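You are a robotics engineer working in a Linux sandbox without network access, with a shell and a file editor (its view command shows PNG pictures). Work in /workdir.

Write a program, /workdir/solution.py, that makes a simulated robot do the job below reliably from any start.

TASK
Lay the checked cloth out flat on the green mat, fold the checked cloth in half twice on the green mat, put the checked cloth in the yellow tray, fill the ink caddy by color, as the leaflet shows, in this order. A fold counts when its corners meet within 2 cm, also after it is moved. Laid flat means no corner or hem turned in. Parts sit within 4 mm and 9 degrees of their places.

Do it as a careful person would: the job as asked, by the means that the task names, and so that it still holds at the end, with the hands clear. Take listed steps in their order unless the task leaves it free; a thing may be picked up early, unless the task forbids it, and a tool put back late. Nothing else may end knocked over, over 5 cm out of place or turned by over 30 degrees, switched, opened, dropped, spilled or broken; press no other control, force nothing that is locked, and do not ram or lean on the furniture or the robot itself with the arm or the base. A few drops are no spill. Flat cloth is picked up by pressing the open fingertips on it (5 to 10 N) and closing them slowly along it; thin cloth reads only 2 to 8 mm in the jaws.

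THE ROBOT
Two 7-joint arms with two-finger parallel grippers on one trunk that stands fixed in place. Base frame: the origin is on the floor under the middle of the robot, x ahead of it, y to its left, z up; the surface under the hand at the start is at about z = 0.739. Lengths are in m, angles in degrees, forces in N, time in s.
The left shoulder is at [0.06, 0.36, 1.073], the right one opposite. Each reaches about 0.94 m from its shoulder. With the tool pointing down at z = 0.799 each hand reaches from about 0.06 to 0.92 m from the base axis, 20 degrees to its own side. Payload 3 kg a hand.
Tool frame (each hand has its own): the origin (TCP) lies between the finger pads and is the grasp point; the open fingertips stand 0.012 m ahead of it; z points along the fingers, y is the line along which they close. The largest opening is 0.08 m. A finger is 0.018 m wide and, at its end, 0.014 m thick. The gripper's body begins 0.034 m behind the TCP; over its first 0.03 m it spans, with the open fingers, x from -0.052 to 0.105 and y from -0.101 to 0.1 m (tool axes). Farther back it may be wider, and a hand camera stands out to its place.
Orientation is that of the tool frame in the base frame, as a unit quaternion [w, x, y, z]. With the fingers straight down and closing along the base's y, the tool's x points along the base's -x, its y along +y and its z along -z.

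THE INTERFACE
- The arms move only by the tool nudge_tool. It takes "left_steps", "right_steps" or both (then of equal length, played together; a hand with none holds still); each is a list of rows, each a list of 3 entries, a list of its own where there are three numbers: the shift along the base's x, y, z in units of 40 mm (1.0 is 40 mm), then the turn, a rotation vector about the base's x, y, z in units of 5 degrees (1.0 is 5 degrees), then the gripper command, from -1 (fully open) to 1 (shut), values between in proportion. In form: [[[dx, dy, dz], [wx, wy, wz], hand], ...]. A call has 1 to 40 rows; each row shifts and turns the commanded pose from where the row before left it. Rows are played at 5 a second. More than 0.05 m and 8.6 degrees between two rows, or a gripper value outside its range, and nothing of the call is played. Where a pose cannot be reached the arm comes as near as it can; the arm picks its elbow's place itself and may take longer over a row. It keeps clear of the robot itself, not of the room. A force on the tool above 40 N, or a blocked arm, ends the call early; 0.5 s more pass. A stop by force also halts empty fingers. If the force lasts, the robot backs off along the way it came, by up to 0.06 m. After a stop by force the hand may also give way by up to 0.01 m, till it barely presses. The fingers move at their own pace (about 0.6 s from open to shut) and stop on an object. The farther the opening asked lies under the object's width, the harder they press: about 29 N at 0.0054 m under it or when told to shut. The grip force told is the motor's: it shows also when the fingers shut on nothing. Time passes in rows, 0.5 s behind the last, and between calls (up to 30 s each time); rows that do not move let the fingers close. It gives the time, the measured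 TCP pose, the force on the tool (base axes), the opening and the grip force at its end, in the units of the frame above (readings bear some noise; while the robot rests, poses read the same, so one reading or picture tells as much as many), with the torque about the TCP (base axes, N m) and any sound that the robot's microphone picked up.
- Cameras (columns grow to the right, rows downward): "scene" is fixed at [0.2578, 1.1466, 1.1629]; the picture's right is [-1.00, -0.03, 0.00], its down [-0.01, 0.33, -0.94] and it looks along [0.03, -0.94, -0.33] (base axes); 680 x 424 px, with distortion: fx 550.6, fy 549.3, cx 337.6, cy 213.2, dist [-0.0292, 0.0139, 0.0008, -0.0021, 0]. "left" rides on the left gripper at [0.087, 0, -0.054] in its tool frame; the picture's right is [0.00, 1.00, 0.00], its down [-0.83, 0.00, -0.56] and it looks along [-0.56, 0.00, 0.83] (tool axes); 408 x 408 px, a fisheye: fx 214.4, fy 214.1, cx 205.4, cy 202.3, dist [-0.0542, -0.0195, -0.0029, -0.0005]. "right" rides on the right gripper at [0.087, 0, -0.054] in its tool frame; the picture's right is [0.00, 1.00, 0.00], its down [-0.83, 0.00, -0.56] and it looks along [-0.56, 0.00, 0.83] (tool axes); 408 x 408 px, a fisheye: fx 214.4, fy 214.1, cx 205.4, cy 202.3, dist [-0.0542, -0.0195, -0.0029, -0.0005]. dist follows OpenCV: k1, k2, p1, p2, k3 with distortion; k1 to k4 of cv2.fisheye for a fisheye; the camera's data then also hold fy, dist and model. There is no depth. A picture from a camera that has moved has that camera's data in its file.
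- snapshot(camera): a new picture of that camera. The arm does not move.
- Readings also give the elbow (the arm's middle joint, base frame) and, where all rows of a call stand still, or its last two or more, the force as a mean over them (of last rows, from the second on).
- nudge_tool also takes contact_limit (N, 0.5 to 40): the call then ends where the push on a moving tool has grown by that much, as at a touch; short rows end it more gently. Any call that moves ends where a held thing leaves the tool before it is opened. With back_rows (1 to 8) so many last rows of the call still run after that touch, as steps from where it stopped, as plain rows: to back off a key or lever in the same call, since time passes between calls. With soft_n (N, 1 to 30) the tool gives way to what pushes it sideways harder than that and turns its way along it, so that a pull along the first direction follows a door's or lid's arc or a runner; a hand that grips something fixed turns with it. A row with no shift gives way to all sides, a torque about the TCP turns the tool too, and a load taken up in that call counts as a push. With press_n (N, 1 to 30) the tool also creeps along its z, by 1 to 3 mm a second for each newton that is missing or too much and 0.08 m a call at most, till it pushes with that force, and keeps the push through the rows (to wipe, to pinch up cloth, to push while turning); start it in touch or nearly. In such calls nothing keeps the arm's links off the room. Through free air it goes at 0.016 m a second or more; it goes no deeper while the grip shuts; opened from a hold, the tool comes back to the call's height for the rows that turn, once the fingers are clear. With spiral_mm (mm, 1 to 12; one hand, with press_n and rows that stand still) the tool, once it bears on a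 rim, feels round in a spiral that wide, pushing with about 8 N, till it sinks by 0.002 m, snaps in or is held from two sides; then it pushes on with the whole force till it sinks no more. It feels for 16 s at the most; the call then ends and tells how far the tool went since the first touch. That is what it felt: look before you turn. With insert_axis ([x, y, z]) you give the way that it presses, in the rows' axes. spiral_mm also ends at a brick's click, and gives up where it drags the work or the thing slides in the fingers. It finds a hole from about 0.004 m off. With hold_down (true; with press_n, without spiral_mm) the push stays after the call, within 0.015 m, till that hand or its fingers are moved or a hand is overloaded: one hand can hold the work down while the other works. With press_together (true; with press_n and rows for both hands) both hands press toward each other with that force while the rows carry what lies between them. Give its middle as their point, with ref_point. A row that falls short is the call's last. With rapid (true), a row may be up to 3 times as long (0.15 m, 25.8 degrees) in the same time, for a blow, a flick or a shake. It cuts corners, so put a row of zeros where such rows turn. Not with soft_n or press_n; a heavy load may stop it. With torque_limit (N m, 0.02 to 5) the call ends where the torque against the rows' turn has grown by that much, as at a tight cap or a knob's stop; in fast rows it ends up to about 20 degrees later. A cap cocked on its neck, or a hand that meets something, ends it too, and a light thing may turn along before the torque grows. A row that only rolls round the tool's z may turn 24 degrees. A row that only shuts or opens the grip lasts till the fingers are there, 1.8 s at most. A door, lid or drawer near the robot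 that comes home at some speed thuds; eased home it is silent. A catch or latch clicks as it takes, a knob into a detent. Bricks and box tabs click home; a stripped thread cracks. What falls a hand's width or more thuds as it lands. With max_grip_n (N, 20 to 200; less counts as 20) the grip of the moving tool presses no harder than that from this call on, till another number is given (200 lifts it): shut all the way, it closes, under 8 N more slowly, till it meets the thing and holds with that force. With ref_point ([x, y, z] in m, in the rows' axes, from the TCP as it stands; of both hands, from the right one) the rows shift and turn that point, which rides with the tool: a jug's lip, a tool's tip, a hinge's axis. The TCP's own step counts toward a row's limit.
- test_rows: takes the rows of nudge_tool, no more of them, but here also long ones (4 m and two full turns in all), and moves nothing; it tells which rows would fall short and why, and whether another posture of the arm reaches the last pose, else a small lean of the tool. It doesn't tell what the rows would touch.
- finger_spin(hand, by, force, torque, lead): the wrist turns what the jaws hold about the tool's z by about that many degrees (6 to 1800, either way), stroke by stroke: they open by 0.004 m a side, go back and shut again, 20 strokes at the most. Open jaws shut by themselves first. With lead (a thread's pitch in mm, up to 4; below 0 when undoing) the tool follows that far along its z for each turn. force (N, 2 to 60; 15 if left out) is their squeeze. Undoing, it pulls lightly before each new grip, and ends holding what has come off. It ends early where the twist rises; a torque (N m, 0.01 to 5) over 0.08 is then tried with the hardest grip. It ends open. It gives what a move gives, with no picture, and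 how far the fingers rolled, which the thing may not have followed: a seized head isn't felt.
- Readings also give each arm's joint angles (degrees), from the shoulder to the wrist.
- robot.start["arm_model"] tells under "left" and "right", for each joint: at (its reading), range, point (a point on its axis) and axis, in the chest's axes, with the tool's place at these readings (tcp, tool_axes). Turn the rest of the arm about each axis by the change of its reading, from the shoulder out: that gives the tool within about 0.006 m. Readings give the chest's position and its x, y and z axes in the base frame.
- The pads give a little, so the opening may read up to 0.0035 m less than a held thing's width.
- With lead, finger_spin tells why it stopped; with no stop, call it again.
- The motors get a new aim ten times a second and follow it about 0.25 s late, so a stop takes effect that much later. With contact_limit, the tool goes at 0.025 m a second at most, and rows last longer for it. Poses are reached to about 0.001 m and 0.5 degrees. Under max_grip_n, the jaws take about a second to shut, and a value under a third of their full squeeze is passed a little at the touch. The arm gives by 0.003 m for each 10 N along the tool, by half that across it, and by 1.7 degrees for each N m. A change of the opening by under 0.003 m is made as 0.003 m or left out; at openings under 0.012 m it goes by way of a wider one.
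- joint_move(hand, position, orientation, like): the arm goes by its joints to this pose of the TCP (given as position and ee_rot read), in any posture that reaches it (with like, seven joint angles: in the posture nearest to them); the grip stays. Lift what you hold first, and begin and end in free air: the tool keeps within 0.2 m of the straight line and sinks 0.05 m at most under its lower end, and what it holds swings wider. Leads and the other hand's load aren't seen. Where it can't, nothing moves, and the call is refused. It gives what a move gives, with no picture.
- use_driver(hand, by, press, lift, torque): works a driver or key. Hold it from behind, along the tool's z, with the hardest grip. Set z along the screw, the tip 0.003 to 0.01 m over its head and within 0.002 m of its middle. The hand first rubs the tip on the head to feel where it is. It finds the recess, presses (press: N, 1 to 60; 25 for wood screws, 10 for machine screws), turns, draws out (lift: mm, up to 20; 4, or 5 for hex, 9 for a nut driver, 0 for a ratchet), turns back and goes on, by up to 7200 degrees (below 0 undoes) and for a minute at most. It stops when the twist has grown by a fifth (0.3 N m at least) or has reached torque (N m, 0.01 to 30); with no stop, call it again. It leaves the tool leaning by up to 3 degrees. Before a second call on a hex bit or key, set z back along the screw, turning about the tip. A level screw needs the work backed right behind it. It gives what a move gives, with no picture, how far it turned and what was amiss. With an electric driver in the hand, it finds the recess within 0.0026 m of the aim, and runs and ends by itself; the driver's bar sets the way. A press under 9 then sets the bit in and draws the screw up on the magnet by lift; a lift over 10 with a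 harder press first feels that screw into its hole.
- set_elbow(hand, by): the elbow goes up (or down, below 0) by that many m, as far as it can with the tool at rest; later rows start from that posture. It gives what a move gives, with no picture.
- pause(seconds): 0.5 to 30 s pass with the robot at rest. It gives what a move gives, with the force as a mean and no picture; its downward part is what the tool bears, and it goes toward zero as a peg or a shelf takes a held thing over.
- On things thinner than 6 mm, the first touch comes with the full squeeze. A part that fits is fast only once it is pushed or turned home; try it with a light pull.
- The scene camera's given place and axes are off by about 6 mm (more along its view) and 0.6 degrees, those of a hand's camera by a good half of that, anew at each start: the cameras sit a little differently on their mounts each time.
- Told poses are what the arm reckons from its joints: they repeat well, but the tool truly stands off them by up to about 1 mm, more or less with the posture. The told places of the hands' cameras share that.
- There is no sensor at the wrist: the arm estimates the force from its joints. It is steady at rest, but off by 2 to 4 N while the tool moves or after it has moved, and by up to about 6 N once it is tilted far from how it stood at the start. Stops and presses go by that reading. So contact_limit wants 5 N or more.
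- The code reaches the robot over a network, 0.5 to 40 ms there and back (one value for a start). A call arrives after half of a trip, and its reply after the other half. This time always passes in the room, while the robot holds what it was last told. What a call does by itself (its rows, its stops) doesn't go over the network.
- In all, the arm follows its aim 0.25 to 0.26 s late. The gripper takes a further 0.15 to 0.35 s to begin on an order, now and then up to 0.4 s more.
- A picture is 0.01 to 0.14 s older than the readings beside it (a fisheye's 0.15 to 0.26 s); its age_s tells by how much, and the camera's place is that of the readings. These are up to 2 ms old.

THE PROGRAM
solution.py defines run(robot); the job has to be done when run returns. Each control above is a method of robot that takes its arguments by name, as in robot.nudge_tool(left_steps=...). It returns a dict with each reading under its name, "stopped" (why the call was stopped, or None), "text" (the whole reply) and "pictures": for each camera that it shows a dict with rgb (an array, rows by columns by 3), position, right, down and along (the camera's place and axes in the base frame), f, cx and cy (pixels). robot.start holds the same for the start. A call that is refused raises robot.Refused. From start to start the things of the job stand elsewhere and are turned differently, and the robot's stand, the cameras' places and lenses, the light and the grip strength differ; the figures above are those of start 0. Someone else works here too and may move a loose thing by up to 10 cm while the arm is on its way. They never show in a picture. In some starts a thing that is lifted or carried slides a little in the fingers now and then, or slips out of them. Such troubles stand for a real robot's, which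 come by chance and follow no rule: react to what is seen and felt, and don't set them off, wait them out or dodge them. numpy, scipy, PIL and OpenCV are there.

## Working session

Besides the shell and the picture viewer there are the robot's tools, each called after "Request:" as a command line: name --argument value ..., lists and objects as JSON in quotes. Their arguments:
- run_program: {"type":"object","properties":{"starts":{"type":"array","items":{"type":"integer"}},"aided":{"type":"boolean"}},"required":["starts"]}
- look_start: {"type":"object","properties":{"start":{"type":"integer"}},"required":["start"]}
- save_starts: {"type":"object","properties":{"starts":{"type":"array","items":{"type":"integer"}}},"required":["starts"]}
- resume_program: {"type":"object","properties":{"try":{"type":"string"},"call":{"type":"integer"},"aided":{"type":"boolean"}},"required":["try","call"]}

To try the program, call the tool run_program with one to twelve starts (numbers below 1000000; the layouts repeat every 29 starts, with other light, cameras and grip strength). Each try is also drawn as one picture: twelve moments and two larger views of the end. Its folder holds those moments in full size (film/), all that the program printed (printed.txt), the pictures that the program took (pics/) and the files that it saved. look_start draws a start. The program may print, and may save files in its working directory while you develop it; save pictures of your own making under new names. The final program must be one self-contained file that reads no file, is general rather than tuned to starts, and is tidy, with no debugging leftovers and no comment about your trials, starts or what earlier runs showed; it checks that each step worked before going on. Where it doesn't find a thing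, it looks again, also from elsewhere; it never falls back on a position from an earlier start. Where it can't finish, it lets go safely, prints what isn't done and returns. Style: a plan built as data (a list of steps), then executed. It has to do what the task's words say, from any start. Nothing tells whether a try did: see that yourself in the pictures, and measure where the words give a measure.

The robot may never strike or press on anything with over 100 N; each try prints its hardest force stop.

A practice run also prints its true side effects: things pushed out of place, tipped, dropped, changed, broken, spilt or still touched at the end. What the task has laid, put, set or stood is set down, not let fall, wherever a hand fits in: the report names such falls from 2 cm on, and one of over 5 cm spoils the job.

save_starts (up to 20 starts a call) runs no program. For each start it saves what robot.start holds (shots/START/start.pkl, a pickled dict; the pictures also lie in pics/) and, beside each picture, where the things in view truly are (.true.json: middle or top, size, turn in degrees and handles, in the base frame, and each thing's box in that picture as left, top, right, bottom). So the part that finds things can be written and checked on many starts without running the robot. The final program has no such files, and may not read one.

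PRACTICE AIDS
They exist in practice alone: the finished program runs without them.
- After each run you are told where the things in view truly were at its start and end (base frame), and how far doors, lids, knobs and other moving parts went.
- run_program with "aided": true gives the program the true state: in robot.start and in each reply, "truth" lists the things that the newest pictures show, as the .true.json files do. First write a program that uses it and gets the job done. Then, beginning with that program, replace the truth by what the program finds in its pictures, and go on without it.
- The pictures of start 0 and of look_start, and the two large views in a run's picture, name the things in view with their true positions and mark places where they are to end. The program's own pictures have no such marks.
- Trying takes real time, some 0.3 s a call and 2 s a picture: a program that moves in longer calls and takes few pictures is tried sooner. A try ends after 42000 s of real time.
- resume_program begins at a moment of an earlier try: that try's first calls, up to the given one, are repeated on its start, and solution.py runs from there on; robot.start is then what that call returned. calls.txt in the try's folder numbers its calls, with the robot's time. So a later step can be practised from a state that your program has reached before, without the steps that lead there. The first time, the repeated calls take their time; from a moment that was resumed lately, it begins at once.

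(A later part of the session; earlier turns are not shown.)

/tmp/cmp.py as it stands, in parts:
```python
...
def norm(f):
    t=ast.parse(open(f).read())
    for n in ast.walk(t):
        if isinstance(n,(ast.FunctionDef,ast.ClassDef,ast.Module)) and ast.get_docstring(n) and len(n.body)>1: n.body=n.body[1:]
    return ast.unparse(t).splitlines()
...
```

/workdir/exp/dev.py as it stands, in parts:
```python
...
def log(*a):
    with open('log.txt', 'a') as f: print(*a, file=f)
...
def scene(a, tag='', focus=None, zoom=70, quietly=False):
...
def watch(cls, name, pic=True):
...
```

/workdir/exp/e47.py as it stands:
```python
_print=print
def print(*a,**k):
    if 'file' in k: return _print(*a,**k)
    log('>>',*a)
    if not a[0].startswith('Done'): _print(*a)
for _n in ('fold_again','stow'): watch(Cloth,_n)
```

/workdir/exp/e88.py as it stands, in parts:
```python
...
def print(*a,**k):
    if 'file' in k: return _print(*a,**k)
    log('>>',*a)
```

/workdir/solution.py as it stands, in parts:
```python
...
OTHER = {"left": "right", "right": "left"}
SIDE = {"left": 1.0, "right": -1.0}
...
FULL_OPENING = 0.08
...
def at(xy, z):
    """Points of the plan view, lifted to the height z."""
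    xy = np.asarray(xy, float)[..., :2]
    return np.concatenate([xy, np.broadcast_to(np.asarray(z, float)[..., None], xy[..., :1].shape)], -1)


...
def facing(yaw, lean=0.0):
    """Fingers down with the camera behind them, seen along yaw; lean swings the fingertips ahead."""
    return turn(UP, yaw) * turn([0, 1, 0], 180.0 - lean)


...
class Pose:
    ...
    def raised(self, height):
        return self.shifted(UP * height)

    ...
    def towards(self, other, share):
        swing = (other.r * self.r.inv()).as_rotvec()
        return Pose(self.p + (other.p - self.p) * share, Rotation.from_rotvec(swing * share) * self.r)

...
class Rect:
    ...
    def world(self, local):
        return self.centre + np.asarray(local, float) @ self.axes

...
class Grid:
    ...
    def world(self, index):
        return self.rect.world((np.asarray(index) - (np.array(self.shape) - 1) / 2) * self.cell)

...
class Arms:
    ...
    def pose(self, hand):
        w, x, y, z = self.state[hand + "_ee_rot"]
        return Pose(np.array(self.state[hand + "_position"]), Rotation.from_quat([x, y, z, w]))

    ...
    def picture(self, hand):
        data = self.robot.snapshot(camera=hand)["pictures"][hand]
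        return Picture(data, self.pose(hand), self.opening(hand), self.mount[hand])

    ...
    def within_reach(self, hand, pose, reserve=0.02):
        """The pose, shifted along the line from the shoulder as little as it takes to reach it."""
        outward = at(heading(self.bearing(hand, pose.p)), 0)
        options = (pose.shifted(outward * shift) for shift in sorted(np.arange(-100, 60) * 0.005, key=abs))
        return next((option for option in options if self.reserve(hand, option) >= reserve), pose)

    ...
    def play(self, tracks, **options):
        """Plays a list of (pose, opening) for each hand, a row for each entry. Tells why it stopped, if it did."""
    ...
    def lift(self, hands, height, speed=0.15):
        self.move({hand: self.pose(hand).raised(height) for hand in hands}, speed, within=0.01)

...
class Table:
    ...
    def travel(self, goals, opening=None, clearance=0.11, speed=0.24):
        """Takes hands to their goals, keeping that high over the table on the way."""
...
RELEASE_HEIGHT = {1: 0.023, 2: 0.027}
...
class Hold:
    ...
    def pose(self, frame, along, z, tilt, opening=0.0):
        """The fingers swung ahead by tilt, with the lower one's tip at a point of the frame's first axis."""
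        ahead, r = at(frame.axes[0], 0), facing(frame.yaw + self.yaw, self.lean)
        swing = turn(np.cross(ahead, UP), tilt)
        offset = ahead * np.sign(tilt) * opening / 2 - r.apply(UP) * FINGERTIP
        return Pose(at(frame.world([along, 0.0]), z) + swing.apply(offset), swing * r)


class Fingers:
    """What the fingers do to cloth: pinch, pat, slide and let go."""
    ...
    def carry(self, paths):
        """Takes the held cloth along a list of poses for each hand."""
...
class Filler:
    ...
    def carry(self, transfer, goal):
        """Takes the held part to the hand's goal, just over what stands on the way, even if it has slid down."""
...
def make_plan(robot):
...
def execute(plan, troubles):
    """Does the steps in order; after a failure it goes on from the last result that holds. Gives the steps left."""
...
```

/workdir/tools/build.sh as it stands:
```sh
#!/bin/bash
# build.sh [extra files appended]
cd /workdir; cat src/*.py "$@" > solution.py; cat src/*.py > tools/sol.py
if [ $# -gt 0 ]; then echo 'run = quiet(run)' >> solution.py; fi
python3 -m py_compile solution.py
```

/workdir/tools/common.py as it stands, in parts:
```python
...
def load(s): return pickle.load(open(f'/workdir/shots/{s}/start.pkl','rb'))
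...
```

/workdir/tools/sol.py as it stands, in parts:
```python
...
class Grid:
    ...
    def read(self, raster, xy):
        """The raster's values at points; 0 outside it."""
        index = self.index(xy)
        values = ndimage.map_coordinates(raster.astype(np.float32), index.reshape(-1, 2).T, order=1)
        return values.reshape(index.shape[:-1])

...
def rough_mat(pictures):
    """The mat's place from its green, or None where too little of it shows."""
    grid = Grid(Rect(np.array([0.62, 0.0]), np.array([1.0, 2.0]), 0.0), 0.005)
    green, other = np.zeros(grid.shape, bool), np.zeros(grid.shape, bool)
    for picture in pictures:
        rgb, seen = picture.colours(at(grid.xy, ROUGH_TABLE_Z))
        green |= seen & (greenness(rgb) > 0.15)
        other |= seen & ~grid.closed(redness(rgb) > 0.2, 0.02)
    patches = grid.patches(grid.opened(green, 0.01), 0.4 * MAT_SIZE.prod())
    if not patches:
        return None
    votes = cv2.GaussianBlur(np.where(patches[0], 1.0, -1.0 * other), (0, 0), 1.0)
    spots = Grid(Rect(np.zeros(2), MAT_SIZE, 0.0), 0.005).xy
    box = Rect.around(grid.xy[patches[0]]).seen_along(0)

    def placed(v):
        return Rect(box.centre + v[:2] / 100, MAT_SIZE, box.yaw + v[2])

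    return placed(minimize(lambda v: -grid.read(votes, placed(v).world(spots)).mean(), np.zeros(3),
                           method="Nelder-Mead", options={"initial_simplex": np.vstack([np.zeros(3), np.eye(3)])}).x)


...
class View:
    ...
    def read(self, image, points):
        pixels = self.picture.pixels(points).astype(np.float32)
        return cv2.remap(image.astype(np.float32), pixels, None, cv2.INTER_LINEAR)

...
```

```bash
cd /workdir && cat exp/devc.py; cat exp/dev.py; grep -n "PLEAT_LEAD =" src_bak_*/*.py; cat runs/173_start205/log.txt | cut -c1-200 | head -40
```

```text
PRESS=8
_ch=Cloth.choose_hold
def _c(self,*a):
    r=_ch(self,*a);log('   hold',r[0].hand,r[0].yaw,r[0].lean,'%.2f'%r[1],r[2]);return r
Cloth.choose_hold=_c
_to=Fingers.take_overhang
def _t(self,hold,*a):
    try: return _to(self,hold,*a)
    finally: self.arms.picture(hold.hand);log('   tilt %.0f'%np.degrees(np.arccos(-self.arms.pose(hold.hand).r.apply(UP)[2])))
Fingers.take_overhang=_t
def rep(a,tag):
    scene(a,tag,quietly=True);log('%.0f'%a.state['clock'],'c%d'%_CALLS[0],'#%d'%_N[0],tag,fold_report(),'top %.0f'%(1000*(TRUTH['checked cloth']['top_z']-a.tab.mat_z)))
def d_press(t,f,xy,yaw,force,rows=10,opening=0.0,floor=None,to=None,hands=HANDS):
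    a=t.arms; floor=t.mat_z if floor is None else floor
    hand,rs=t.stance([xy]+([to] if to is not None else []),[yaw],hands); r=rs[0]
    t.make_room(hand,xy)
    p={hand:on_tips(xy,floor,r)}
    f.hover(p,opening);f.land(p)
    s=a.pose(hand); d=at(to-xy,0) if to is not None else np.zeros(3)
    a.play({hand:[(Pose(s.p+d*k,r),opening) for k in np.r_[0,np.linspace(0,1,rows)]]},press_n=force,insert_axis=[0,0,-1])
    rep(a,'  down')
    a.lift([hand],0.04)
class _S:
    def smooth(self, start, end, floor, hands=HANDS):
        """Smooths the cloth from start to end, in strokes of one finger while the other holds it down."""
        ahead, length = unit(end - start), np.linalg.norm(end - start) - FINGER_THICKNESS
        strokes = int(np.ceil(length / FULL_OPENING))
        stride = length / strokes
        spots = [start + ahead * (FINGER_THICKNESS / 2 + stride * k) for k in range(strokes)]
        hand, rs = self.table.stance([xy + ahead * stride / 4 for xy in spots], [angle_of(ahead) + 90], hands)
        self.table.make_room(hand, min(start, end, key=lambda xy: SIDE[hand] * xy[1]))
        for xy, r in zip(spots, rs):
            pose = {hand: on_tips(xy, floor, r)}
            self.hover(pose, 0.002, 0.09 if xy is spots[0] else 0.0)
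            self.land(pose)
            self.arms.play({hand: [(self.arms.pose(hand).shifted(at(ahead, 0) * opening / 2), opening)
                                   for opening in np.linspace(0.01, stride, 9)]}, press_n=PRESS, insert_axis=[0, 0, -1])
            self.arms.lift([hand], self.HOVER)

Fingers.smooth=_S.smooth
# ---- development hooks
import pickle, os, time, sys, traceback
_T0 = time.time(); _N = [0]; TRUTH = {}
np.set_printoptions(precision=4, suppress=True, linewidth=200)
def log(*a):
    with open('log.txt', 'a') as f: print(*a, file=f)
_picture = Arms.picture
def _pic(self, hand):
    o = self.robot.snapshot(camera=hand)
    for t in o.get('truth') or []: TRUTH.setdefault(t['name'], {}).update(t)
    p = Picture(o["pictures"][hand], self.pose(hand), self.opening(hand), self.mount[hand])
    names = [f.name for f in traceback.extract_stack()[:-1] if f.filename == __file__ or 'solution' in f.filename]
    names = [n for n in names if n not in ('run', 'look_at', 'look_from', '<listcomp>', '<lambda>', '_w')]
    _N[0] += 1; p.number = _N[0]
    pickle.dump(dict(o, tool=(p.tool.p, p.tool.r.as_quat()), opening=p.opening, mount=self.mount[hand], clock=self.state['clock'], table=getattr(self, 'tab', None) and self.tab.mat and (self.tab.mat.centre, self.tab.mat.size, self.tab.mat.yaw, self.tab.mat_z)),
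                open('snap%03d_%s_%s.pkl' % (_N[0], hand[0], '.'.join(names[-2:])), 'wb'))
    return p
Arms.picture = _pic
_play = Arms.play
def _pl(self, tracks, **k):
    s = _play(self, tracks, **k)
    extra = [l for l in self.state['text'].split('\n') if not l.startswith(('stops so far', 'left_', 'right_', 'chest', 'clock', 'left joints', 'right joints'))]
    with open('moves.txt', 'a') as f:
        print('%.1f' % self.state['clock'], '%.0f' % (time.time() - _T0), '.'.join(x.name for x in traceback.extract_stack()[-5:-1]), k, *[(h, len(t), t[-1][0].p, self.pose(h).p, '%.1f' % self.pose(h).gap(t[-1][0])[1], self.opening(h), self.state[h + '_gripper_force'], self.state[h + '_contact_force'], self.state[h + '_joint angles']) for h, t in tracks.items()], extra, file=f)
    if extra and 'as much as was asked' not in extra[0] and not ('press_n' in k and 'left the tool' in extra[0]): log('   !! %.1f' % self.state['clock'], '.'.join(x.name for x in traceback.extract_stack()[-4:-1]), ' | '.join(extra)[:110])
    return s
Arms.play = _pl
_tinit = Table.__init__
def _ti(self, arms): _tinit(self, arms); arms.tab = self
Table.__init__ = _ti
_survey = Table.survey
def _sv(self):
    key = '/workdir/exp/cal_%s.pkl' % os.getcwd().split('start')[-1]
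    if self.arms.robot.start.get('clock', 1) > 0:
        c, s, y, self.mat_z, self.arms.mount = pickle.load(open(key, 'rb')); self.mat = Rect(c, s, y); self.edge = -0.2045
        self.arms.asked_opening = {h: self.arms.opening(h) if self.arms.state[h + '_gripper_force'] < 2 else 0 for h in HANDS}
        return
    _survey(self)
    pickle.dump((self.mat.centre, self.mat.size, self.mat.yaw, self.mat_z, self.arms.mount), open(key, 'wb'))
    log('survey', self.mat, '%.4f' % self.mat_z, self.arms.mount, TRUTH.get('green mat'))
Table.survey = _sv
def true_cloth():
    return np.array(TRUTH['checked cloth']['own_corners']) if 'checked cloth' in TRUTH else None
def mm(v): return str((np.asarray(v) * 1000).round().astype(int).tolist()).replace(' ', '')
def variant():
    k = int(open('/workdir/exp/k').read()); open('/workdir/exp/k', 'w').write(str(k + 1)); return k
def scene(a, tag='', focus=None, zoom=70, quietly=False):
    o = a.robot.snapshot(camera='scene')
    for t in o.get('truth') or []: TRUTH.setdefault(t['name'], {}).update(t)
    _N[0] += 1
    c = TRUTH.get('checked cloth')
    if focus is None and c: focus = np.array(c['centre']) + [0, 0, 0.02]
    pickle.dump(dict(o, focus=focus, zoom=zoom), open('snap%03d_s_%s.pkl' % (_N[0], tag), 'wb'))
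    if c and tag and not quietly: log('  #%d %s' % (_N[0], tag), (true_cloth() * 1000).round().astype(int).tolist(), 'top', c['top_z'], 'open', c['lies_open'])
    return true_cloth()
def quiet(f):
    def _w(robot):
        try: f(robot)
        except Exception as e:
            open('crash.txt', 'w').write(traceback.format_exc()); print('CRASH', repr(e), [(x.name, x.lineno) for x in traceback.extract_tb(e.__traceback__)[-4:]])
    return _w
def fold_report():
    c = true_cloth() * 1000
    m, t = TRUTH['green mat'], TRUTH.get('yellow tray')
    ref = t if t and np.linalg.norm(c.mean(0)[:2] / 1000 - (t.get('centre') or t['top'])[:2]) < 0.14 else m
    c = np.c_[Rect(np.zeros(2), 0, wrap(ref['yaw'], 90)).local(c), c[:, 2]]
    D = np.linalg.norm(c[:, None] - c, axis=-1); P = np.linalg.norm((c[:, None] - c)[..., :2], axis=-1)
    if D.max() < 90: return 'ALL4 %.0f ' % D.max() + mm((c[[2, 3, 0]] - c[1]) / 1000) + ' x%.0f' % c[0, 0]
    for pairs in (((0, 1), (3, 2)), ((0, 3), (1, 2))):
        if max(D[p] for p in pairs) < 90: return 'HALF ' + mm([(c[i] - c[j]) / 1000 for i, j in pairs])
    return 'sides ' + str([int(D[i, i - 1]) for i in range(4)])
def watch(cls, name, pic=True):
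    f = getattr(cls, name)
    def _w(self, *a, **k):
        try: return f(self, *a, **k)
        finally:
            ar = self.arms
            aided = 'truth' in ar.robot.start
            if aided: scene(ar, name, quietly=True)
            log('%.0f' % ar.state['clock'], 'c%d' % _CALLS[0], '#%d' % _N[0], name, *[round(ar.opening(h) * 1000, 1) for h in HANDS if 0 < ar.opening(h) < 0.012], *([fold_report(), 'top %.0f' % (1000 * (TRUTH['checked cloth']['top_z'] - ar.tab.mat_z)), TRUTH['checked cloth']['lies_open']] if aided else []))
    setattr(cls, name, _w)
_CALLS = [0]
_ainit = Arms.__init__
class _Counted:
    def __init__(s, r): s._r = r
    def __getattr__(s, n):
        v = getattr(s._r, n)
        if n in ('start', 'Refused'): return v
        _CALLS[0] += 1; return v
def _ai(self, robot): _ainit(self, _Counted(robot))
Arms.__init__ = _ai
_sinit = Sight.__init__
def _si(self, table, pictures, *a, **k):
    _sinit(self, table, pictures, *a, **k); r = self.rect
    log('   sight', [p.number for p in pictures], 'at', mm(table.mat.local(r.centre)), 'size', mm(r.size), 'yaw %.1f' % (r.yaw - table.mat.yaw), 'area %.2f' % (self.area / CLOTH_SIDE ** 2), 'gaps', mm(self.corner_gaps()))
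Sight.__init__ = _si
_follow = Sight.follow
def _fo(self, frame, outline):
    m = _follow(self, frame, outline); log('   follow', mm(frame.local(m.world([0.15, 0])) - [0.15, 0]), '%.1f' % (m.yaw - frame.yaw)); return m
Sight.follow = _fo
WATCH = ('pinch', 'lay_over', 'pat', 'slide', 'let_go')
for _n in WATCH: watch(Fingers, _n)
watch(Fingers, 'take_overhang')
START = int(os.getcwd().split('start')[-1])
def closeup(t, xy, yaw, hand=None, h=0.022):
    a = t.arms; r = facing(yaw, 22)
    pose = on_tips(np.asarray(xy)[:2] + 0.005 * heading(yaw), t.mat_z + h, r)
    hand = hand or max(HANDS, key=lambda k: min(a.reserve(k, pose), 0.05) + 0.001 * SIDE[k])
    if a.reserve(hand, pose) < 0.01: return
    t.make_room(hand, xy); t.travel({hand: pose}, FULL_OPENING); a.picture(hand)
src_bak_0400/60_cloth.py:5:PLEAT_LEAD = {"left": -0.001, "right": 0.002}
src_bak_1110/60_cloth.py:5:PLEAT_LEAD = {"left": -0.001, "right": 0.002}
src_bak_1130/60_cloth.py:5:PLEAT_LEAD = {"left": -0.001, "right": 0.002}
src_bak_1510/60_cloth.py:5:PLEAT_LEAD = {"left": -0.001, "right": 0.002}
src_bak_1600/60_cloth.py:5:PLEAT_LEAD = {"left": -0.001, "right": 0.002}
src_bak_2250/60_cloth.py:5:PLEAT_LEAD = {"left": -0.001, "right": 0.002}
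survey Rect(centre=array([0.6535, 0.0045]), size=array([0.3675, 0.4075]), yaw=np.float64(6.0706874543791285)) 0.7422 {'left': array([ 0.0003, -0.006 ,  0.0033, -0.0094, -0.0023, -0.0022]), 'right': ar
>> Done: find the mat and the table's edge
   sight [12] at [-77,307] size [218,296] yaw -3.6 area 0.72 gaps [3,6,13,5]
74 c43 #13 slide sides [303, 301, 299, 301] top 6 1.0
   sight [14] at [-47,24] size [278,300] yaw 1.0 area 0.92 gaps [6,6,4,2]
   sight [15, 16] at [-48,23] size [275,300] yaw 1.1 area 0.92 gaps [5,6,4,2]
98 c60 #17 slide sides [303, 301, 300, 302] top 5 1.0
   sight [18, 19] at [11,29] size [298,301] yaw -0.7 area 1.00 gaps [4,4,3,2]
>> Done: lay the cloth out flat on the mat
   sight [20, 21] at [11,29] size [302,301] yaw -0.8 area 1.01 gaps [4,4,2,1]
   sight [22] at [9,46] size [301,267] yaw -0.5 area 0.87 gaps [4,6,11,41]
   sight [23] at [12,21] size [301,279] yaw -2.2 area 0.82 gaps [69,52,1,3]
135 c83 #24 pinch 2.1 2.1 sides [266, 302, 264, 301] top 36 0.9
147 c89 #25 let_go HALF [[8,0,-2],[-6,-2,0]] top 19 0.52
166 c96 #26 pat HALF [[11,1,-2],[-1,-2,-1]] top 14 0.52
   sight [27, 28] at [-58,30] size [150,297] yaw 0.3 area 0.50 gaps [3,4,2,3]
>> Done: fold the cloth in half
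   hold left -90 0 0.09 -18
   sight [29, 30] at [-58,30] size [151,299] yaw -0.2 area 0.50 gaps [2,5,2,2]
202 c114 #31 slide HALF [[2,-11,-2],[-1,1,-3]] top 14 0.52
   sight [32] at [-56,95] size [259,151] yaw 0.9 area 0.44 gaps [3,3,5,1]
   follow [1,2] 0.6
224 c128 #33 take_overhang 2.7 HALF [[2,-11,-2],[0,0,-4]] top 33 0.5
   tilt 30
236 c133 #35 lay_over ALL4 14 [[5,3,-1],[3,13,-6],[4,1,-7]] x726 top 30 0.27
236 c134 #36 fold_again ALL4 14 [[5,3,-1],[3,13,-6],[4,1,-7]] x726 top 30 0.27
   sight [37] at [1,93] size [153,153] yaw -1.0 area 0.26 gaps [2,4,2,3]
>> Done: fold the cloth in half again
   hold left -90 0 0.00 20
   sight [40] at [2,94] size [153,153] yaw -1.0 area 0.26 gaps [2,4,2,3]
271 c153 #41 slide ALL4 16 [[-1,-7,-1],[8,-13,-6],[-2,-6,-11]] x421 top 25 0.28
   sight [42] at [-124,1] size [151,154] yaw -44.7 area 0.24 gaps [6,1,47,1]
   follow [-2,2] -0.4
296 c168 #43 take_overhang 5.0 ALL4 18 [[0,-7,-2],[5,-13,-12],[0,-5,-7]] x435 top 43 0.26
   tilt 30
317 c179 #46 stow ALL4 17 [[4,-6,-1],[15,-5,-6],[2,-5,-7]] x725 top 28 0.28
   sight [48] at [139,368] size [145,145] yaw 2.2 area 0.24 gaps [1,4,6,4]
>> Done: put the cloth in the tray
326 c186 caddy [99,-323] 0.50
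mount [  3.3  -1.  -11.3  -5.3   2.6   2.8]
```

```bash
cd /workdir && cat > tools/fin2.py <<'EOF'
import numpy as np,glob,re,json,io,contextlib
from scipy.optimize import minimize
with contextlib.redirect_stdout(io.StringIO()):
    from fin import A
rows=[]
for d in sorted(glob.glob('/workdir/runs/1*_start*')):
    n=int(d.split('/')[-1][:3]);s=int(d.split('start')[-1])
    if s%29 in (4,15,20,6,27): continue
    try: t=open(d+'/log.txt').read()
    except: continue
    m=re.search(r'stow ALL4 (\d+) (\S+)',t);q=re.search(r'fold_again ALL4 (\d+) (\S+)',t);h=re.findall(r'hold (\w+) (\S+) (\S+) (\S+) (\S+)',t)
    o=re.search(r'take_overhang (\S+) HALF',t);ti=re.search(r'tilt (\d+)',t)
    if m and q and n>=100:
        v=np.array(json.loads(m[2]));C=np.array([v[2],[0,0,0],v[0],v[1]]);rows.append((n,s,C-C[3],np.array(json.loads(q[2])),h,o and o[1],ti and ti[1]))
if __name__=='__main__':
    for n in sorted({r[0] for r in rows}):
        B=np.array([r[2] for r in rows if r[0]==n]);mx=np.linalg.norm(B[:,:,None]-B[:,None],axis=-1).max((1,2))
        print(n,len(B),np.median(B,0)[:3,:2].round().tolist(),mx.round().astype(int).tolist())
EOF
cd tools; python3 fin2.py
```

```text
104 11 [[-7.0, -2.0], [-10.0, 6.0], [-7.0, 1.0]] [17, 14, 10, 8, 22, 12, 24, 11, 12, 12, 14]
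113 7 [[-7.0, -3.0], [-11.0, -1.0], [-8.0, -5.0]] [12, 13, 16, 13, 10, 19, 9]
117 10 [[-8.0, -5.0], [-8.0, -2.0], [-5.0, -9.0]] [11, 17, 10, 13, 18, 17, 15, 12, 12, 16]
119 12 [[-8.0, -2.0], [-8.0, 3.0], [-7.0, -2.0]] [13, 11, 16, 12, 17, 10, 14, 17, 14, 10, 21, 15]
126 7 [[-7.0, -5.0], [-4.0, -4.0], [-4.0, -8.0]] [12, 15, 10, 13, 16, 14, 10]
133 1 [[-5.0, -13.0], [-8.0, -3.0], [4.0, -15.0]] [17]
134 12 [[-10.0, -3.0], [-12.0, 2.0], [-8.0, -4.0]] [15, 11, 11, 14, 16, 14, 14, 12, 11, 13, 14, 15]
151 4 [[-8.0, -4.0], [-8.0, 2.0], [-5.0, -2.0]] [16, 14, 10, 10]
152 10 [[-10.0, -4.0], [-10.0, 2.0], [-8.0, -4.0]] [12, 14, 12, 14, 13, 16, 9, 16, 10, 15]
173 12 [[-6.0, -4.0], [-9.0, 4.0], [-6.0, -3.0]] [16, 11, 17, 12, 14, 14, 11, 17, 13, 12, 13, 12]
```

```bash
cd /workdir/tools && cat > fin3.py <<'EOF'
from fin2 import *
B=np.concatenate([np.array([r[2] for r in rows if r[0]>=113]),A]).astype(float)
print(len(B));print(B.mean(0).round(1));print(B.std(0).round(1))
def mx(v):
    C=B.copy();C[:,[0,1],0]+=v[0];C[:,[1,2],0]+=v[1];C[:,[1,2],1]+=v[2]
    return np.linalg.norm(C[:,:,None]-C[:,None],axis=-1).max((1,2))
def rep(v): m=mx(v);print(np.round(v,1),'mean %.1f'%m.mean(),np.sort(m)[-10:].round(1))
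rep([0,0,0])
for v in ([2,0,0],[4,0,0],[6,0,0],[0,3,0],[4,3,0]): rep(v)
rep(minimize(lambda v:np.exp(mx(v)/4).mean(),[1,1,1],method='Nelder-Mead').x)
import collections
G=collections.defaultdict(list)
for r in rows:
    if r[0]>=113 and r[4]:
        C=r[2];e=(C[1]+C[2]-C[0]-C[3])/2;G[(r[4][0][0],r[4][0][1],r[4][0][2],r[4][0][4],r[6])].append((r[1]%29,r[5],e[0],e[1]))
for k,v in sorted(G.items()):
    e=np.array([x[2:] for x in v]);print(k,len(v),e.mean(0).round(1),e.std(0).round(1),sorted({x[0] for x in v}))
EOF
python3 fin3.py
```

```text
95
[[-7.9 -3.6 -2.1]
 [-8.6  1.3  4.7]
 [-5.7 -4.3  3.5]
 [ 0.   0.   0. ]]
[[3.  3.1 0.7]
 [4.1 5.  1.4]
 [3.7 5.7 1.5]
 [0.  0.  0. ]]
[0 0 0] mean 13.7 [16.9 16.9 17.  17.1 17.5 18.5 19.2 20.9 21.  22. ]
[2 0 0] mean 12.9 [16.5 16.7 16.9 17.1 17.5 17.6 18.5 20.3 20.6 21. ]
[4 0 0] mean 12.6 [16.  16.5 16.7 16.9 17.1 17.5 18.5 18.7 20.6 21. ]
[6 0 0] mean 12.6 [16.7 16.7 16.9 17.1 17.5 17.5 17.7 18.5 20.6 21. ]
[0 3 0] mean 13.1 [16.7 16.8 17.  18.1 18.2 18.5 19.7 20.8 22.  24.7]
[4 3 0] mean 12.2 [16.5 16.6 16.8 18.1 18.2 18.5 19.7 20.8 21.2 22. ]
[ 4.9  1.6 -1.1] mean 12.3 [16.4 16.4 16.6 17.  17.3 17.3 18.2 19.3 20.  20.4]
('left', '-90', '0', '-18', '30') 5 [-3.9  0.2] [3.2 3.9] [2, 16]
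('left', '-90', '0', '-2', '30') 3 [-6.   2.7] [0.4 5.5] [28]
('left', '-90', '0', '-26', '30') 2 [-4.   4.5] [0.  2.5] [9]
('left', '-90', '0', '-34', '30') 36 [-2.6 -0.2] [3.2 4.8] [1, 8, 9, 10, 11, 12, 14, 17, 18, 24, 25, 26]
('right', '90', '0', '-10', '30') 6 [-2.6 -0.5] [3.6 5.1] [3, 23]
('right', '90', '0', '-18', '30') 4 [-4.   2.8] [4.8 1.2] [22]
('right', '90', '0', '-2', '30') 6 [-5.3 -3.1] [2.7 2.3] [7, 21]
('right', '90', '0', '-26', '30') 4 [-5.8  2.1] [1.3 4.6] [13]
('right', '90', '0', '-34', '17') 4 [-3.4  5.6] [2.  4.5] [0, 5]
('right', '90', '0', '-34', '19') 2 [-6.2  2.2] [1.2 2.2] [5]
('right', '90', '0', '-34', '30') 3 [-4.  -3.8] [4.5 4.1] [19]
```

```bash
cd /workdir && cp solution.py /tmp/final_175.py && cp -r src src_bak_1730 && grep -l "lay_over\|fold_again" exp/e*.py | tr '\n' ' '; python3 - <<'EOF'
import pickle,glob
d=pickle.load(open(glob.glob('/workdir/runs/173_start205/snap035*')[0],'rb'))
print([t for t in d['truth'] if 'checked' in t['name']])
EOF
cat > exp/e90.py <<'EOF'
def _lay(self, lays, layers):
    arms, t, z = self.arms, self.table, self.table.mat_z + RELEASE_HEIGHT[layers]
    ends = {hold.hand: hold.pose(goal, 0.0, z, tilt) for hold, goal, tilt in lays}
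    hold, goal, tilt = lays[0]
    def note(tag):
        scene(arms, tag, quietly=True); c = TRUTH['checked cloth']
        pickle.dump(dict(c=dict(c), goal=(goal.centre, goal.yaw), tilt=tilt, hand=hold.hand, n=_N[0], opening=arms.opening(hold.hand), mat_z=t.mat_z), open(tag + '.pkl', 'wb'))
    note('taken')
    self.carry({hand: [arms.pose(hand).towards(end, share).raised(0.09 * np.sin(np.pi * share))
                       for share in np.sin(np.linspace(0.1, np.pi / 2, 28)) ** 2] for hand, end in ends.items()})
    note('pre'); arms.picture(hold.hand)
    o = OTHER[hold.hand]; r = facing(goal.yaw - 90 * SIDE[o], 5)
    try:
        t.travel({o: arms.within_reach(o, Pose(at(goal.world([-0.1, 0.26 * SIDE[o]]), t.z + 0.17), r))}, FULL_OPENING)
    except Trouble as e: log('TR', e)
    arms.picture(o); note('pre2')
    arms.play({hold.hand: [(hold.pose(goal, opening, z, tilt, opening), opening)
                           for opening in np.linspace(0.012, 0.06, 11).repeat(2)] for hold, goal, tilt in lays})
    arms.lift([hold.hand for hold, _, _ in lays], 0.05)
    note('post'); arms.picture(o)
Fingers.lay_over = _lay
watch(Fingers, 'lay_over')
def run(robot):
    execute(make_plan(robot)[:4], (Trouble, robot.Refused))
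EOF
tools/build.sh exp/dev.py exp/devc.py exp/e47.py exp/e90.py
```

```text
exp/e21.py exp/e23.py exp/e42.py exp/e44.py exp/e45.py exp/e47.py exp/e53.py exp/e55.py exp/e56.py exp/e70.py exp/e76.py exp/e86.py [{'name': 'checked cloth', 'centre': [0.646, 0.097, 0.75], 'corners': [[0.727, 0.031, 0.744], [0.715, 0.177, 0.763], [0.57, 0.165, 0.751], [0.583, 0.013, 0.755]], 'top_z': 0.772, 'own_corners': [[0.727, 0.031, 0.744], [0.723, 0.03, 0.751], [0.728, 0.034, 0.75], [0.725, 0.043, 0.745]], 'lies_open': 0.27}]
```

Request:
run_program --starts '[417,423,418,400,403,406,407,408]' --aided true

```text
start 417: the program ran to its end; ended at 223 s after 140 calls; force stops 0; side effects: none; picture: runs/177_start417/film.png
truly, at the start (base frame, m): checked cloth middle [0.451, 0.392, 0.727], its own corners [[0.341, 0.535, 0.66], [0.342, 0.234, 0.686], [0.607, 0.255, 0.735], [0.579, 0.556, 0.733]], 90% lying open; green mat top [0.561, 0.062, 0.734], turned -90.0 degrees; yellow tray top [0.708, 0.434, 0.736], turned -95.0 degrees; pink ink cube middle [0.409, -0.253, 0.742], turned -110.0 degrees; pink dauber middle [0.539, -0.321, 0.758], turned -89.0 degrees; pink ink refill middle [0.546, -0.223, 0.762], turned -165.0 degrees; yellow ink cube middle [0.428, -0.386, 0.742], turned -45.0 degrees; yellow dauber middle [0.524, -0.156, 0.759], turned 158.0 degrees; yellow ink refill middle [0.519, -0.278, 0.762], turned -167.0 degrees; blue ink cube middle [0.468, -0.154, 0.744], turned -49.0 degrees; blue dauber middle [0.49, -0.22, 0.758], turned -7.0 degrees; blue ink refill middle [0.426, -0.324, 0.762], turned 34.0 degrees; oak ink caddy middle [0.658, -0.263, 0.743], turned -90.0 degrees; yellow tray middle [0.708, 0.434, 0.746], turned -95.0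 degrees; ink caddy leaflet middle [0.903, 0.0, 0.865], turned -94.0 degrees
truly, at the end (base frame, m): checked cloth middle [0.553, 0.067, 0.738], its own corners [[0.635, -0.008, 0.735], [0.62, 0.001, 0.741], [0.619, -0.002, 0.739], [0.631, 0.001, 0.737]], 27% lying open; green mat top [0.561, 0.062, 0.734], turned -90.0 degrees; yellow tray top [0.708, 0.434, 0.736], turned -95.0 degrees; pink ink cube middle [0.409, -0.253, 0.742], turned -110.0 degrees; pink dauber middle [0.539, -0.321, 0.758], turned -89.0 degrees; pink ink refill middle [0.546, -0.223, 0.762], turned -165.0 degrees; yellow ink cube middle [0.428, -0.386, 0.742], turned -45.0 degrees; yellow dauber middle [0.524, -0.156, 0.759], turned 158.0 degrees; yellow ink refill middle [0.519, -0.278, 0.762], turned -167.0 degrees; blue ink cube middle [0.468, -0.154, 0.744], turned -49.0 degrees; blue dauber middle [0.49, -0.22, 0.758], turned -7.0 degrees; blue ink refill middle [0.426, -0.324, 0.762], turned 34.0 degrees; ink caddy leaflet middle [0.903, 0.0, 0.865], turned -94.0 degrees; oak ink caddy middle [0.658, -0.263, 0.743], turned -90.0 degrees; yellow tray middle [0.708, 0.434, 0.746], turned -95.0 degrees

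start 423: the program ran to its end; ended at 230 s after 149 calls; force stops 0; side effects: none; picture: runs/177_start423/film.png
truly, at the start (base frame, m): checked cloth middle [0.431, 0.513, 0.731], its own corners [[0.336, 0.67, 0.669], [0.327, 0.375, 0.664], [0.568, 0.362, 0.741], [0.575, 0.66, 0.738]], 85% lying open; green mat top [0.549, 0.167, 0.739], turned -89.0 degrees; yellow tray top [0.678, 0.545, 0.741], turned -98.0 degrees; pink ink cube middle [0.389, -0.11, 0.748], turned -92.0 degrees; pink dauber middle [0.464, -0.246, 0.763], turned -101.0 degrees; pink ink refill middle [0.484, -0.053, 0.767], turned 138.0 degrees; yellow ink cube middle [0.397, -0.203, 0.748], turned -113.0 degrees; yellow dauber middle [0.534, -0.082, 0.763], turned 20.0 degrees; yellow ink refill middle [0.521, -0.184, 0.767], turned -3.0 degrees; blue ink cube middle [0.463, -0.174, 0.748], turned 164.0 degrees; blue dauber middle [0.446, -0.112, 0.763], turned 83.0 degrees; blue ink refill middle [0.518, -0.238, 0.767], turned 103.0 degrees; oak ink caddy middle [0.65, -0.157, 0.748], turned -89.0 degrees; yellow tray middle [0.678, 0.545, 0.751], turned -98.0 degrees; ink caddy leaflet middle [0.881, -0.029, 0.87], turned -95.0 degrees; folded blue baby t-shirt middle [0.538, 0.761, 0.766]
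truly, at the end (base frame, m): checked cloth middle [0.547, 0.078, 0.746], its own corners [[0.624, 0.001, 0.74], [0.616, 0.004, 0.747], [0.621, 0.011, 0.746], [0.619, 0.012, 0.742]], 26% lying open; green mat top [0.549, 0.167, 0.739], turned -89.0 degrees; yellow tray top [0.678, 0.545, 0.741], turned -98.0 degrees; pink ink cube middle [0.389, -0.11, 0.748], turned -92.0 degrees; pink dauber middle [0.464, -0.246, 0.763], turned -101.0 degrees; pink ink refill middle [0.484, -0.053, 0.767], turned 138.0 degrees; yellow ink cube middle [0.397, -0.203, 0.748], turned -113.0 degrees; yellow dauber middle [0.534, -0.082, 0.763], turned 20.0 degrees; yellow ink refill middle [0.521, -0.184, 0.767], turned -3.0 degrees; blue ink cube middle [0.463, -0.174, 0.748], turned 164.0 degrees; blue dauber middle [0.446, -0.112, 0.763], turned 83.0 degrees; blue ink refill middle [0.518, -0.238, 0.767], turned 103.0 degrees; oak ink caddy middle [0.65, -0.157, 0.748], turned -89.0 degrees; ink caddy leaflet middle [0.881, -0.029, 0.87], turned -95.0 degrees

start 418: the program ran to its end; ended at 230 s after 140 calls; force stops 0; side effects: none; picture: runs/177_start418/film.png
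truly, at the start (base frame, m): checked cloth middle [0.441, 0.434, 0.738], its own corners [[0.344, 0.607, 0.689], [0.335, 0.307, 0.666], [0.561, 0.266, 0.747], [0.599, 0.566, 0.745]], 85% lying open; green mat top [0.54, 0.103, 0.746], turned -93.0 degrees; yellow tray top [0.745, 0.434, 0.748], turned -125.0 degrees; pink ink cube middle [0.365, -0.214, 0.755], turned -97.0 degrees; pink dauber middle [0.48, -0.213, 0.77], turned -18.0 degrees; pink ink refill middle [0.495, -0.146, 0.774], turned 96.0 degrees; yellow ink cube middle [0.341, -0.272, 0.755], turned -107.0 degrees; yellow dauber middle [0.435, -0.129, 0.77], turned -92.0 degrees; yellow ink refill middle [0.409, -0.271, 0.774], turned 94.0 degrees; blue ink cube middle [0.375, -0.139, 0.755], turned 29.0 degrees; blue dauber middle [0.415, -0.317, 0.77], turned 17.0 degrees; blue ink refill middle [0.471, -0.263, 0.774], turned -155.0 degrees; oak ink caddy middle [0.622, -0.226, 0.755], turned -93.0 degrees; ink caddy leaflet middle [0.878, 0.007, 0.877], turned -106.0 degrees; yellow tray middle [0.745, 0.434, 0.758], turned -125.0 degrees
truly, at the end (base frame, m): checked cloth middle [0.532, 0.05, 0.75], its own corners [[0.609, -0.028, 0.747], [0.595, -0.019, 0.753], [0.597, -0.019, 0.751], [0.606, -0.02, 0.749]], 27% lying open; green mat top [0.54, 0.103, 0.746], turned -93.0 degrees; yellow tray top [0.745, 0.434, 0.748], turned -125.0 degrees; pink ink cube middle [0.365, -0.214, 0.755], turned -97.0 degrees; pink dauber middle [0.48, -0.213, 0.77], turned -18.0 degrees; pink ink refill middle [0.495, -0.146, 0.774], turned 96.0 degrees; yellow ink cube middle [0.341, -0.272, 0.755], turned -107.0 degrees; yellow dauber middle [0.435, -0.129, 0.77], turned -92.0 degrees; yellow ink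 refill middle [0.409, -0.271, 0.774], turned 94.0 degrees; blue ink cube middle [0.375, -0.139, 0.755], turned 29.0 degrees; blue dauber middle [0.415, -0.317, 0.77], turned 17.0 degrees; blue ink refill middle [0.471, -0.263, 0.774], turned -155.0 degrees; ink caddy leaflet middle [0.878, 0.007, 0.877], turned -106.0 degrees; oak ink caddy middle [0.622, -0.226, 0.755], turned -93.0 degrees; yellow tray middle [0.745, 0.434, 0.758], turned -125.0 degrees

start 400: the program ran to its end; ended at 265 s after 167 calls; force stops 0; side effects: none; picture: runs/177_start400/film.png
truly, at the start (base frame, m): checked cloth middle [0.569, 0.365, 0.735], its own corners [[0.473, 0.538, 0.688], [0.459, 0.238, 0.665], [0.692, 0.203, 0.744], [0.729, 0.493, 0.74]], 84% lying open; green mat top [0.659, 0.003, 0.741], turned -94.0 degrees; yellow tray top [0.811, 0.342, 0.743], turned -112.0 degrees; pink ink cube middle [0.482, -0.318, 0.75], turned -151.0 degrees; pink dauber middle [0.555, -0.312, 0.765], turned -165.0 degrees; pink ink refill middle [0.604, -0.219, 0.769], turned -169.0 degrees; yellow ink cube middle [0.606, -0.39, 0.75], turned 59.0 degrees; yellow dauber middle [0.571, -0.264, 0.765], turned -89.0 degrees; yellow ink refill middle [0.615, -0.311, 0.769], turned -88.0 degrees; blue ink cube middle [0.485, -0.254, 0.75], turned -158.0 degrees; blue dauber middle [0.452, -0.39, 0.765], turned 48.0 degrees; blue ink refill middle [0.532, -0.364, 0.769], turned 153.0 degrees; oak ink caddy middle [0.735, -0.327, 0.75], turned -94.0 degrees
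truly, at the end (base frame, m): checked cloth middle [0.653, -0.052, 0.746], its own corners [[0.722, -0.131, 0.742], [0.718, -0.127, 0.749], [0.721, -0.13, 0.747], [0.716, -0.124, 0.744]], 27% lying open; green mat top [0.659, 0.003, 0.741], turned -94.0 degrees; yellow tray top [0.811, 0.342, 0.743], turned -112.0 degrees; pink ink cube middle [0.482, -0.318, 0.75], turned -151.0 degrees; pink dauber middle [0.555, -0.312, 0.765], turned -165.0 degrees; pink ink refill middle [0.604, -0.219, 0.769], turned -169.0 degrees; yellow ink cube middle [0.606, -0.39, 0.75], turned 59.0 degrees; yellow dauber middle [0.571, -0.264, 0.765], turned -89.0 degrees; yellow ink refill middle [0.615, -0.311, 0.769], turned -88.0 degrees; blue ink cube middle [0.485, -0.254, 0.75], turned -158.0 degrees; blue dauber middle [0.452, -0.39, 0.765], turned 48.0 degrees; blue ink refill middle [0.532, -0.364, 0.769], turned 153.0 degrees; ink caddy leaflet middle [0.99, -0.126, 0.872], turned -104.0 degrees; oak ink caddy middle [0.735, -0.327, 0.75], turned -94.0 degrees; yellow tray middle [0.811, 0.342, 0.753], turned -112.0 degrees

start 403: the program ran to its end; ended at 246 s after 152 calls; force stops 0; side effects: none; picture: runs/177_start403/film.png
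truly, at the start (base frame, m): checked cloth middle [0.393, 0.458, 0.737], its own corners [[0.274, 0.605, 0.68], [0.306, 0.305, 0.676], [0.548, 0.322, 0.747], [0.519, 0.623, 0.745]], 85% lying open; green mat top [0.545, 0.117, 0.746], turned -84.0 degrees; yellow tray top [0.726, 0.465, 0.748], turned -116.0 degrees; pink ink cube middle [0.457, -0.342, 0.754], turned -34.0 degrees; pink dauber middle [0.512, -0.288, 0.77], turned -55.0 degrees; pink ink refill middle [0.548, -0.207, 0.774], turned -167.0 degrees; yellow ink cube middle [0.426, -0.268, 0.754], turned -28.0 degrees; yellow dauber middle [0.499, -0.142, 0.77], turned -63.0 degrees; yellow ink refill middle [0.551, -0.151, 0.774], turned 86.0 degrees; blue ink cube middle [0.422, -0.158, 0.754], turned 155.0 degrees; blue dauber middle [0.508, -0.227, 0.77], turned -87.0 degrees; blue ink refill middle [0.566, -0.264, 0.774], turned 89.0 degrees; oak ink caddy middle [0.677, -0.196, 0.755], turned -84.0 degrees; yellow tray middle [0.726, 0.465, 0.758], turned -116.0 degrees
truly, at the end (base frame, m): checked cloth middle [0.547, 0.091, 0.751], its own corners [[0.628, 0.024, 0.747], [0.624, 0.026, 0.753], [0.628, 0.03, 0.751], [0.624, 0.033, 0.748]], 27% lying open; green mat top [0.545, 0.117, 0.746], turned -84.0 degrees; yellow tray top [0.726, 0.465, 0.748], turned -116.0 degrees; pink ink cube middle [0.457, -0.342, 0.754], turned -34.0 degrees; pink dauber middle [0.512, -0.288, 0.77], turned -55.0 degrees; pink ink refill middle [0.548, -0.207, 0.774], turned -167.0 degrees; yellow ink cube middle [0.426, -0.268, 0.754], turned -28.0 degrees; yellow dauber middle [0.499, -0.142, 0.77], turned -63.0 degrees; yellow ink refill middle [0.551, -0.151, 0.774], turned 86.0 degrees; blue ink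 cube middle [0.422, -0.158, 0.754], turned 155.0 degrees; blue dauber middle [0.508, -0.227, 0.77], turned -87.0 degrees; blue ink refill middle [0.566, -0.264, 0.774], turned 89.0 degrees; ink caddy leaflet middle [0.917, 0.018, 0.876], turned -92.0 degrees; oak ink caddy middle [0.677, -0.196, 0.755], turned -84.0 degrees; yellow tray middle [0.726, 0.465, 0.758], turned -116.0 degrees

start 406: the program ran to its end; ended at 254 s after 154 calls; force stops 0; side effects: none; picture: runs/177_start406/film.png
truly, at the start (base frame, m): checked cloth middle [0.328, 0.424, 0.734], its own corners [[0.221, 0.569, 0.667], [0.217, 0.268, 0.691], [0.48, 0.283, 0.742], [0.459, 0.585, 0.74]], 89% lying open; green mat top [0.433, 0.11, 0.741], turned -91.0 degrees; yellow tray top [0.581, 0.479, 0.743], turned -79.0 degrees; pink ink cube middle [0.265, -0.217, 0.75], turned -97.0 degrees; pink dauber middle [0.362, -0.264, 0.765], turned -29.0 degrees; pink ink refill middle [0.402, -0.15, 0.769], turned -87.0 degrees; yellow ink cube middle [0.3, -0.275, 0.75], turned 171.0 degrees; yellow dauber middle [0.316, -0.115, 0.765], turned -15.0 degrees; yellow ink refill middle [0.414, -0.245, 0.769], turned -78.0 degrees; blue ink cube middle [0.259, -0.155, 0.75], turned 32.0 degrees; blue dauber middle [0.318, -0.182, 0.765], turned -92.0 degrees; blue ink refill middle [0.356, -0.317, 0.769], turned -41.0 degrees; yellow tray middle [0.581, 0.479, 0.753], turned -79.0 degrees; oak ink caddy middle [0.526, -0.216, 0.75], turned -91.0 degrees; ink caddy leaflet middle [0.772, -0.036, 0.872], turned -104.0 degrees; folded blue baby t-shirt middle [0.438, 0.704, 0.768]
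truly, at the end (base frame, m): checked cloth middle [0.436, 0.115, 0.746], its own corners [[0.509, 0.039, 0.742], [0.505, 0.042, 0.749], [0.509, 0.044, 0.747], [0.507, 0.048, 0.744]], 26% lying open; green mat top [0.433, 0.11, 0.741], turned -91.0 degrees; yellow tray top [0.581, 0.479, 0.743], turned -79.0 degrees; pink ink cube middle [0.265, -0.217, 0.75], turned -97.0 degrees; pink dauber middle [0.362, -0.264, 0.765], turned -29.0 degrees; pink ink refill middle [0.402, -0.15, 0.769], turned -87.0 degrees; yellow ink cube middle [0.3, -0.275, 0.75], turned 171.0 degrees; yellow dauber middle [0.316, -0.115, 0.765], turned -15.0 degrees; yellow ink refill middle [0.414, -0.245, 0.769], turned -78.0 degrees; blue ink cube middle [0.259, -0.155, 0.75], turned 32.0 degrees; blue dauber middle [0.318, -0.182, 0.765], turned -92.0 degrees; blue ink refill middle [0.356, -0.317, 0.769], turned -41.0 degrees; oak ink caddy middle [0.526, -0.216, 0.75], turned -91.0 degrees; ink caddy leaflet middle [0.772, -0.036, 0.872], turned -104.0 degrees; yellow tray middle [0.581, 0.479, 0.753], turned -79.0 degrees

start 407: the program ran to its end; ended at 214 s after 140 calls; force stops 0; side effects: none; picture: runs/177_start407/film.png
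truly, at the start (base frame, m): checked cloth middle [0.368, 0.483, 0.728], its own corners [[0.255, 0.632, 0.669], [0.271, 0.331, 0.674], [0.52, 0.344, 0.736], [0.498, 0.645, 0.734]], 88% lying open; green mat top [0.493, 0.154, 0.735], turned -87.0 degrees; yellow tray top [0.636, 0.489, 0.737], turned -98.0 degrees; pink ink cube middle [0.346, -0.169, 0.744], turned 147.0 degrees; pink dauber middle [0.404, -0.158, 0.759], turned 121.0 degrees; pink ink refill middle [0.467, -0.12, 0.763], turned -83.0 degrees; yellow ink cube middle [0.329, -0.251, 0.744], turned -7.0 degrees; yellow dauber middle [0.39, -0.102, 0.759], turned -155.0 degrees; yellow ink refill middle [0.459, -0.168, 0.763], turned -171.0 degrees; blue ink cube middle [0.455, -0.219, 0.744], turned 49.0 degrees; blue dauber middle [0.397, -0.262, 0.759], turned -72.0 degrees; blue ink refill middle [0.464, -0.279, 0.763], turned -136.0 degrees; oak ink caddy middle [0.605, -0.166, 0.744], turned -87.0 degrees; yellow tray middle [0.636, 0.489, 0.747], turned -98.0 degrees; ink caddy leaflet middle [0.83, 0.009, 0.866], turned -85.0 degrees; folded blue baby t-shirt middle [0.462, 0.747, 0.762]
truly, at the end (base frame, m): checked cloth middle [0.504, 0.071, 0.741], its own corners [[0.58, -0.001, 0.736], [0.581, 0.004, 0.743], [0.584, 0.007, 0.742], [0.575, 0.009, 0.738]], 28% lying open; green mat top [0.493, 0.154, 0.735], turned -87.0 degrees; yellow tray top [0.636, 0.489, 0.737], turned -98.0 degrees; pink ink cube middle [0.346, -0.169, 0.744], turned 147.0 degrees; pink dauber middle [0.404, -0.158, 0.759], turned 121.0 degrees; pink ink refill middle [0.467, -0.12, 0.763], turned -83.0 degrees; yellow ink cube middle [0.329, -0.251, 0.744], turned -7.0 degrees; yellow dauber middle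 [0.39, -0.102, 0.759], turned -155.0 degrees; yellow ink refill middle [0.459, -0.168, 0.763], turned -171.0 degrees; blue ink cube middle [0.455, -0.219, 0.744], turned 49.0 degrees; blue dauber middle [0.397, -0.262, 0.759], turned -72.0 degrees; blue ink refill middle [0.464, -0.279, 0.763], turned -136.0 degrees; ink caddy leaflet middle [0.83, 0.009, 0.866], turned -85.0 degrees; oak ink caddy middle [0.605, -0.166, 0.744], turned -87.0 degrees; yellow tray middle [0.636, 0.489, 0.747], turned -98.0 degrees

start 408: the program ran to its end; ended at 239 s after 144 calls; force stops 0; side effects: none; picture: runs/177_start408/film.png
truly, at the start (base frame, m): checked cloth middle [0.51, 0.307, 0.736], its own corners [[0.386, 0.465, 0.695], [0.42, 0.168, 0.667], [0.654, 0.159, 0.744], [0.639, 0.458, 0.761]], 86% lying open; green mat top [0.653, 0.005, 0.743], turned -84.0 degrees; yellow tray top [0.749, 0.385, 0.745], turned -82.0 degrees; pink ink cube middle [0.603, -0.451, 0.751], turned 2.0 degrees; pink dauber middle [0.613, -0.398, 0.767], turned -86.0 degrees; pink ink refill middle [0.542, -0.25, 0.771], turned 33.0 degrees; yellow ink cube middle [0.527, -0.401, 0.751], turned -85.0 degrees; yellow dauber middle [0.556, -0.332, 0.767], turned 116.0 degrees; yellow ink refill middle [0.657, -0.344, 0.771], turned 4.0 degrees; blue ink cube middle [0.61, -0.257, 0.751], turned 98.0 degrees; blue dauber middle [0.659, -0.257, 0.767], turned -86.0 degrees; blue ink refill middle [0.683, -0.408, 0.771], turned -60.0 degrees; oak ink caddy middle [0.786, -0.307, 0.752], turned -84.0 degrees; yellow tray middle [0.749, 0.385, 0.755], turned -82.0 degrees
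truly, at the end (base frame, m): checked cloth middle [0.651, 0.097, 0.75], its own corners [[0.724, 0.028, 0.744], [0.737, 0.034, 0.75], [0.74, 0.036, 0.749], [0.72, 0.038, 0.745]], 28% lying open; green mat top [0.653, 0.005, 0.743], turned -84.0 degrees; yellow tray top [0.749, 0.385, 0.745], turned -82.0 degrees; pink ink cube middle [0.603, -0.451, 0.751], turned 2.0 degrees; pink dauber middle [0.613, -0.398, 0.767], turned -86.0 degrees; pink ink refill middle [0.542, -0.25, 0.771], turned 33.0 degrees; yellow ink cube middle [0.527, -0.401, 0.751], turned -85.0 degrees; yellow dauber middle [0.556, -0.332, 0.767], turned 116.0 degrees; yellow ink refill middle [0.657, -0.344, 0.771], turned 4.0 degrees; blue ink cube middle [0.61, -0.257, 0.751], turned 98.0 degrees; blue dauber middle [0.659, -0.257, 0.767], turned -86.0 degrees; blue ink refill middle [0.683, -0.408, 0.771], turned -60.0 degrees; ink caddy leaflet middle [0.969, 0.035, 0.873], turned -89.0 degrees; yellow tray middle [0.749, 0.385, 0.755], turned -82.0 degrees; oak ink caddy middle [0.786, -0.307, 0.752], turned -84.0 degrees
```

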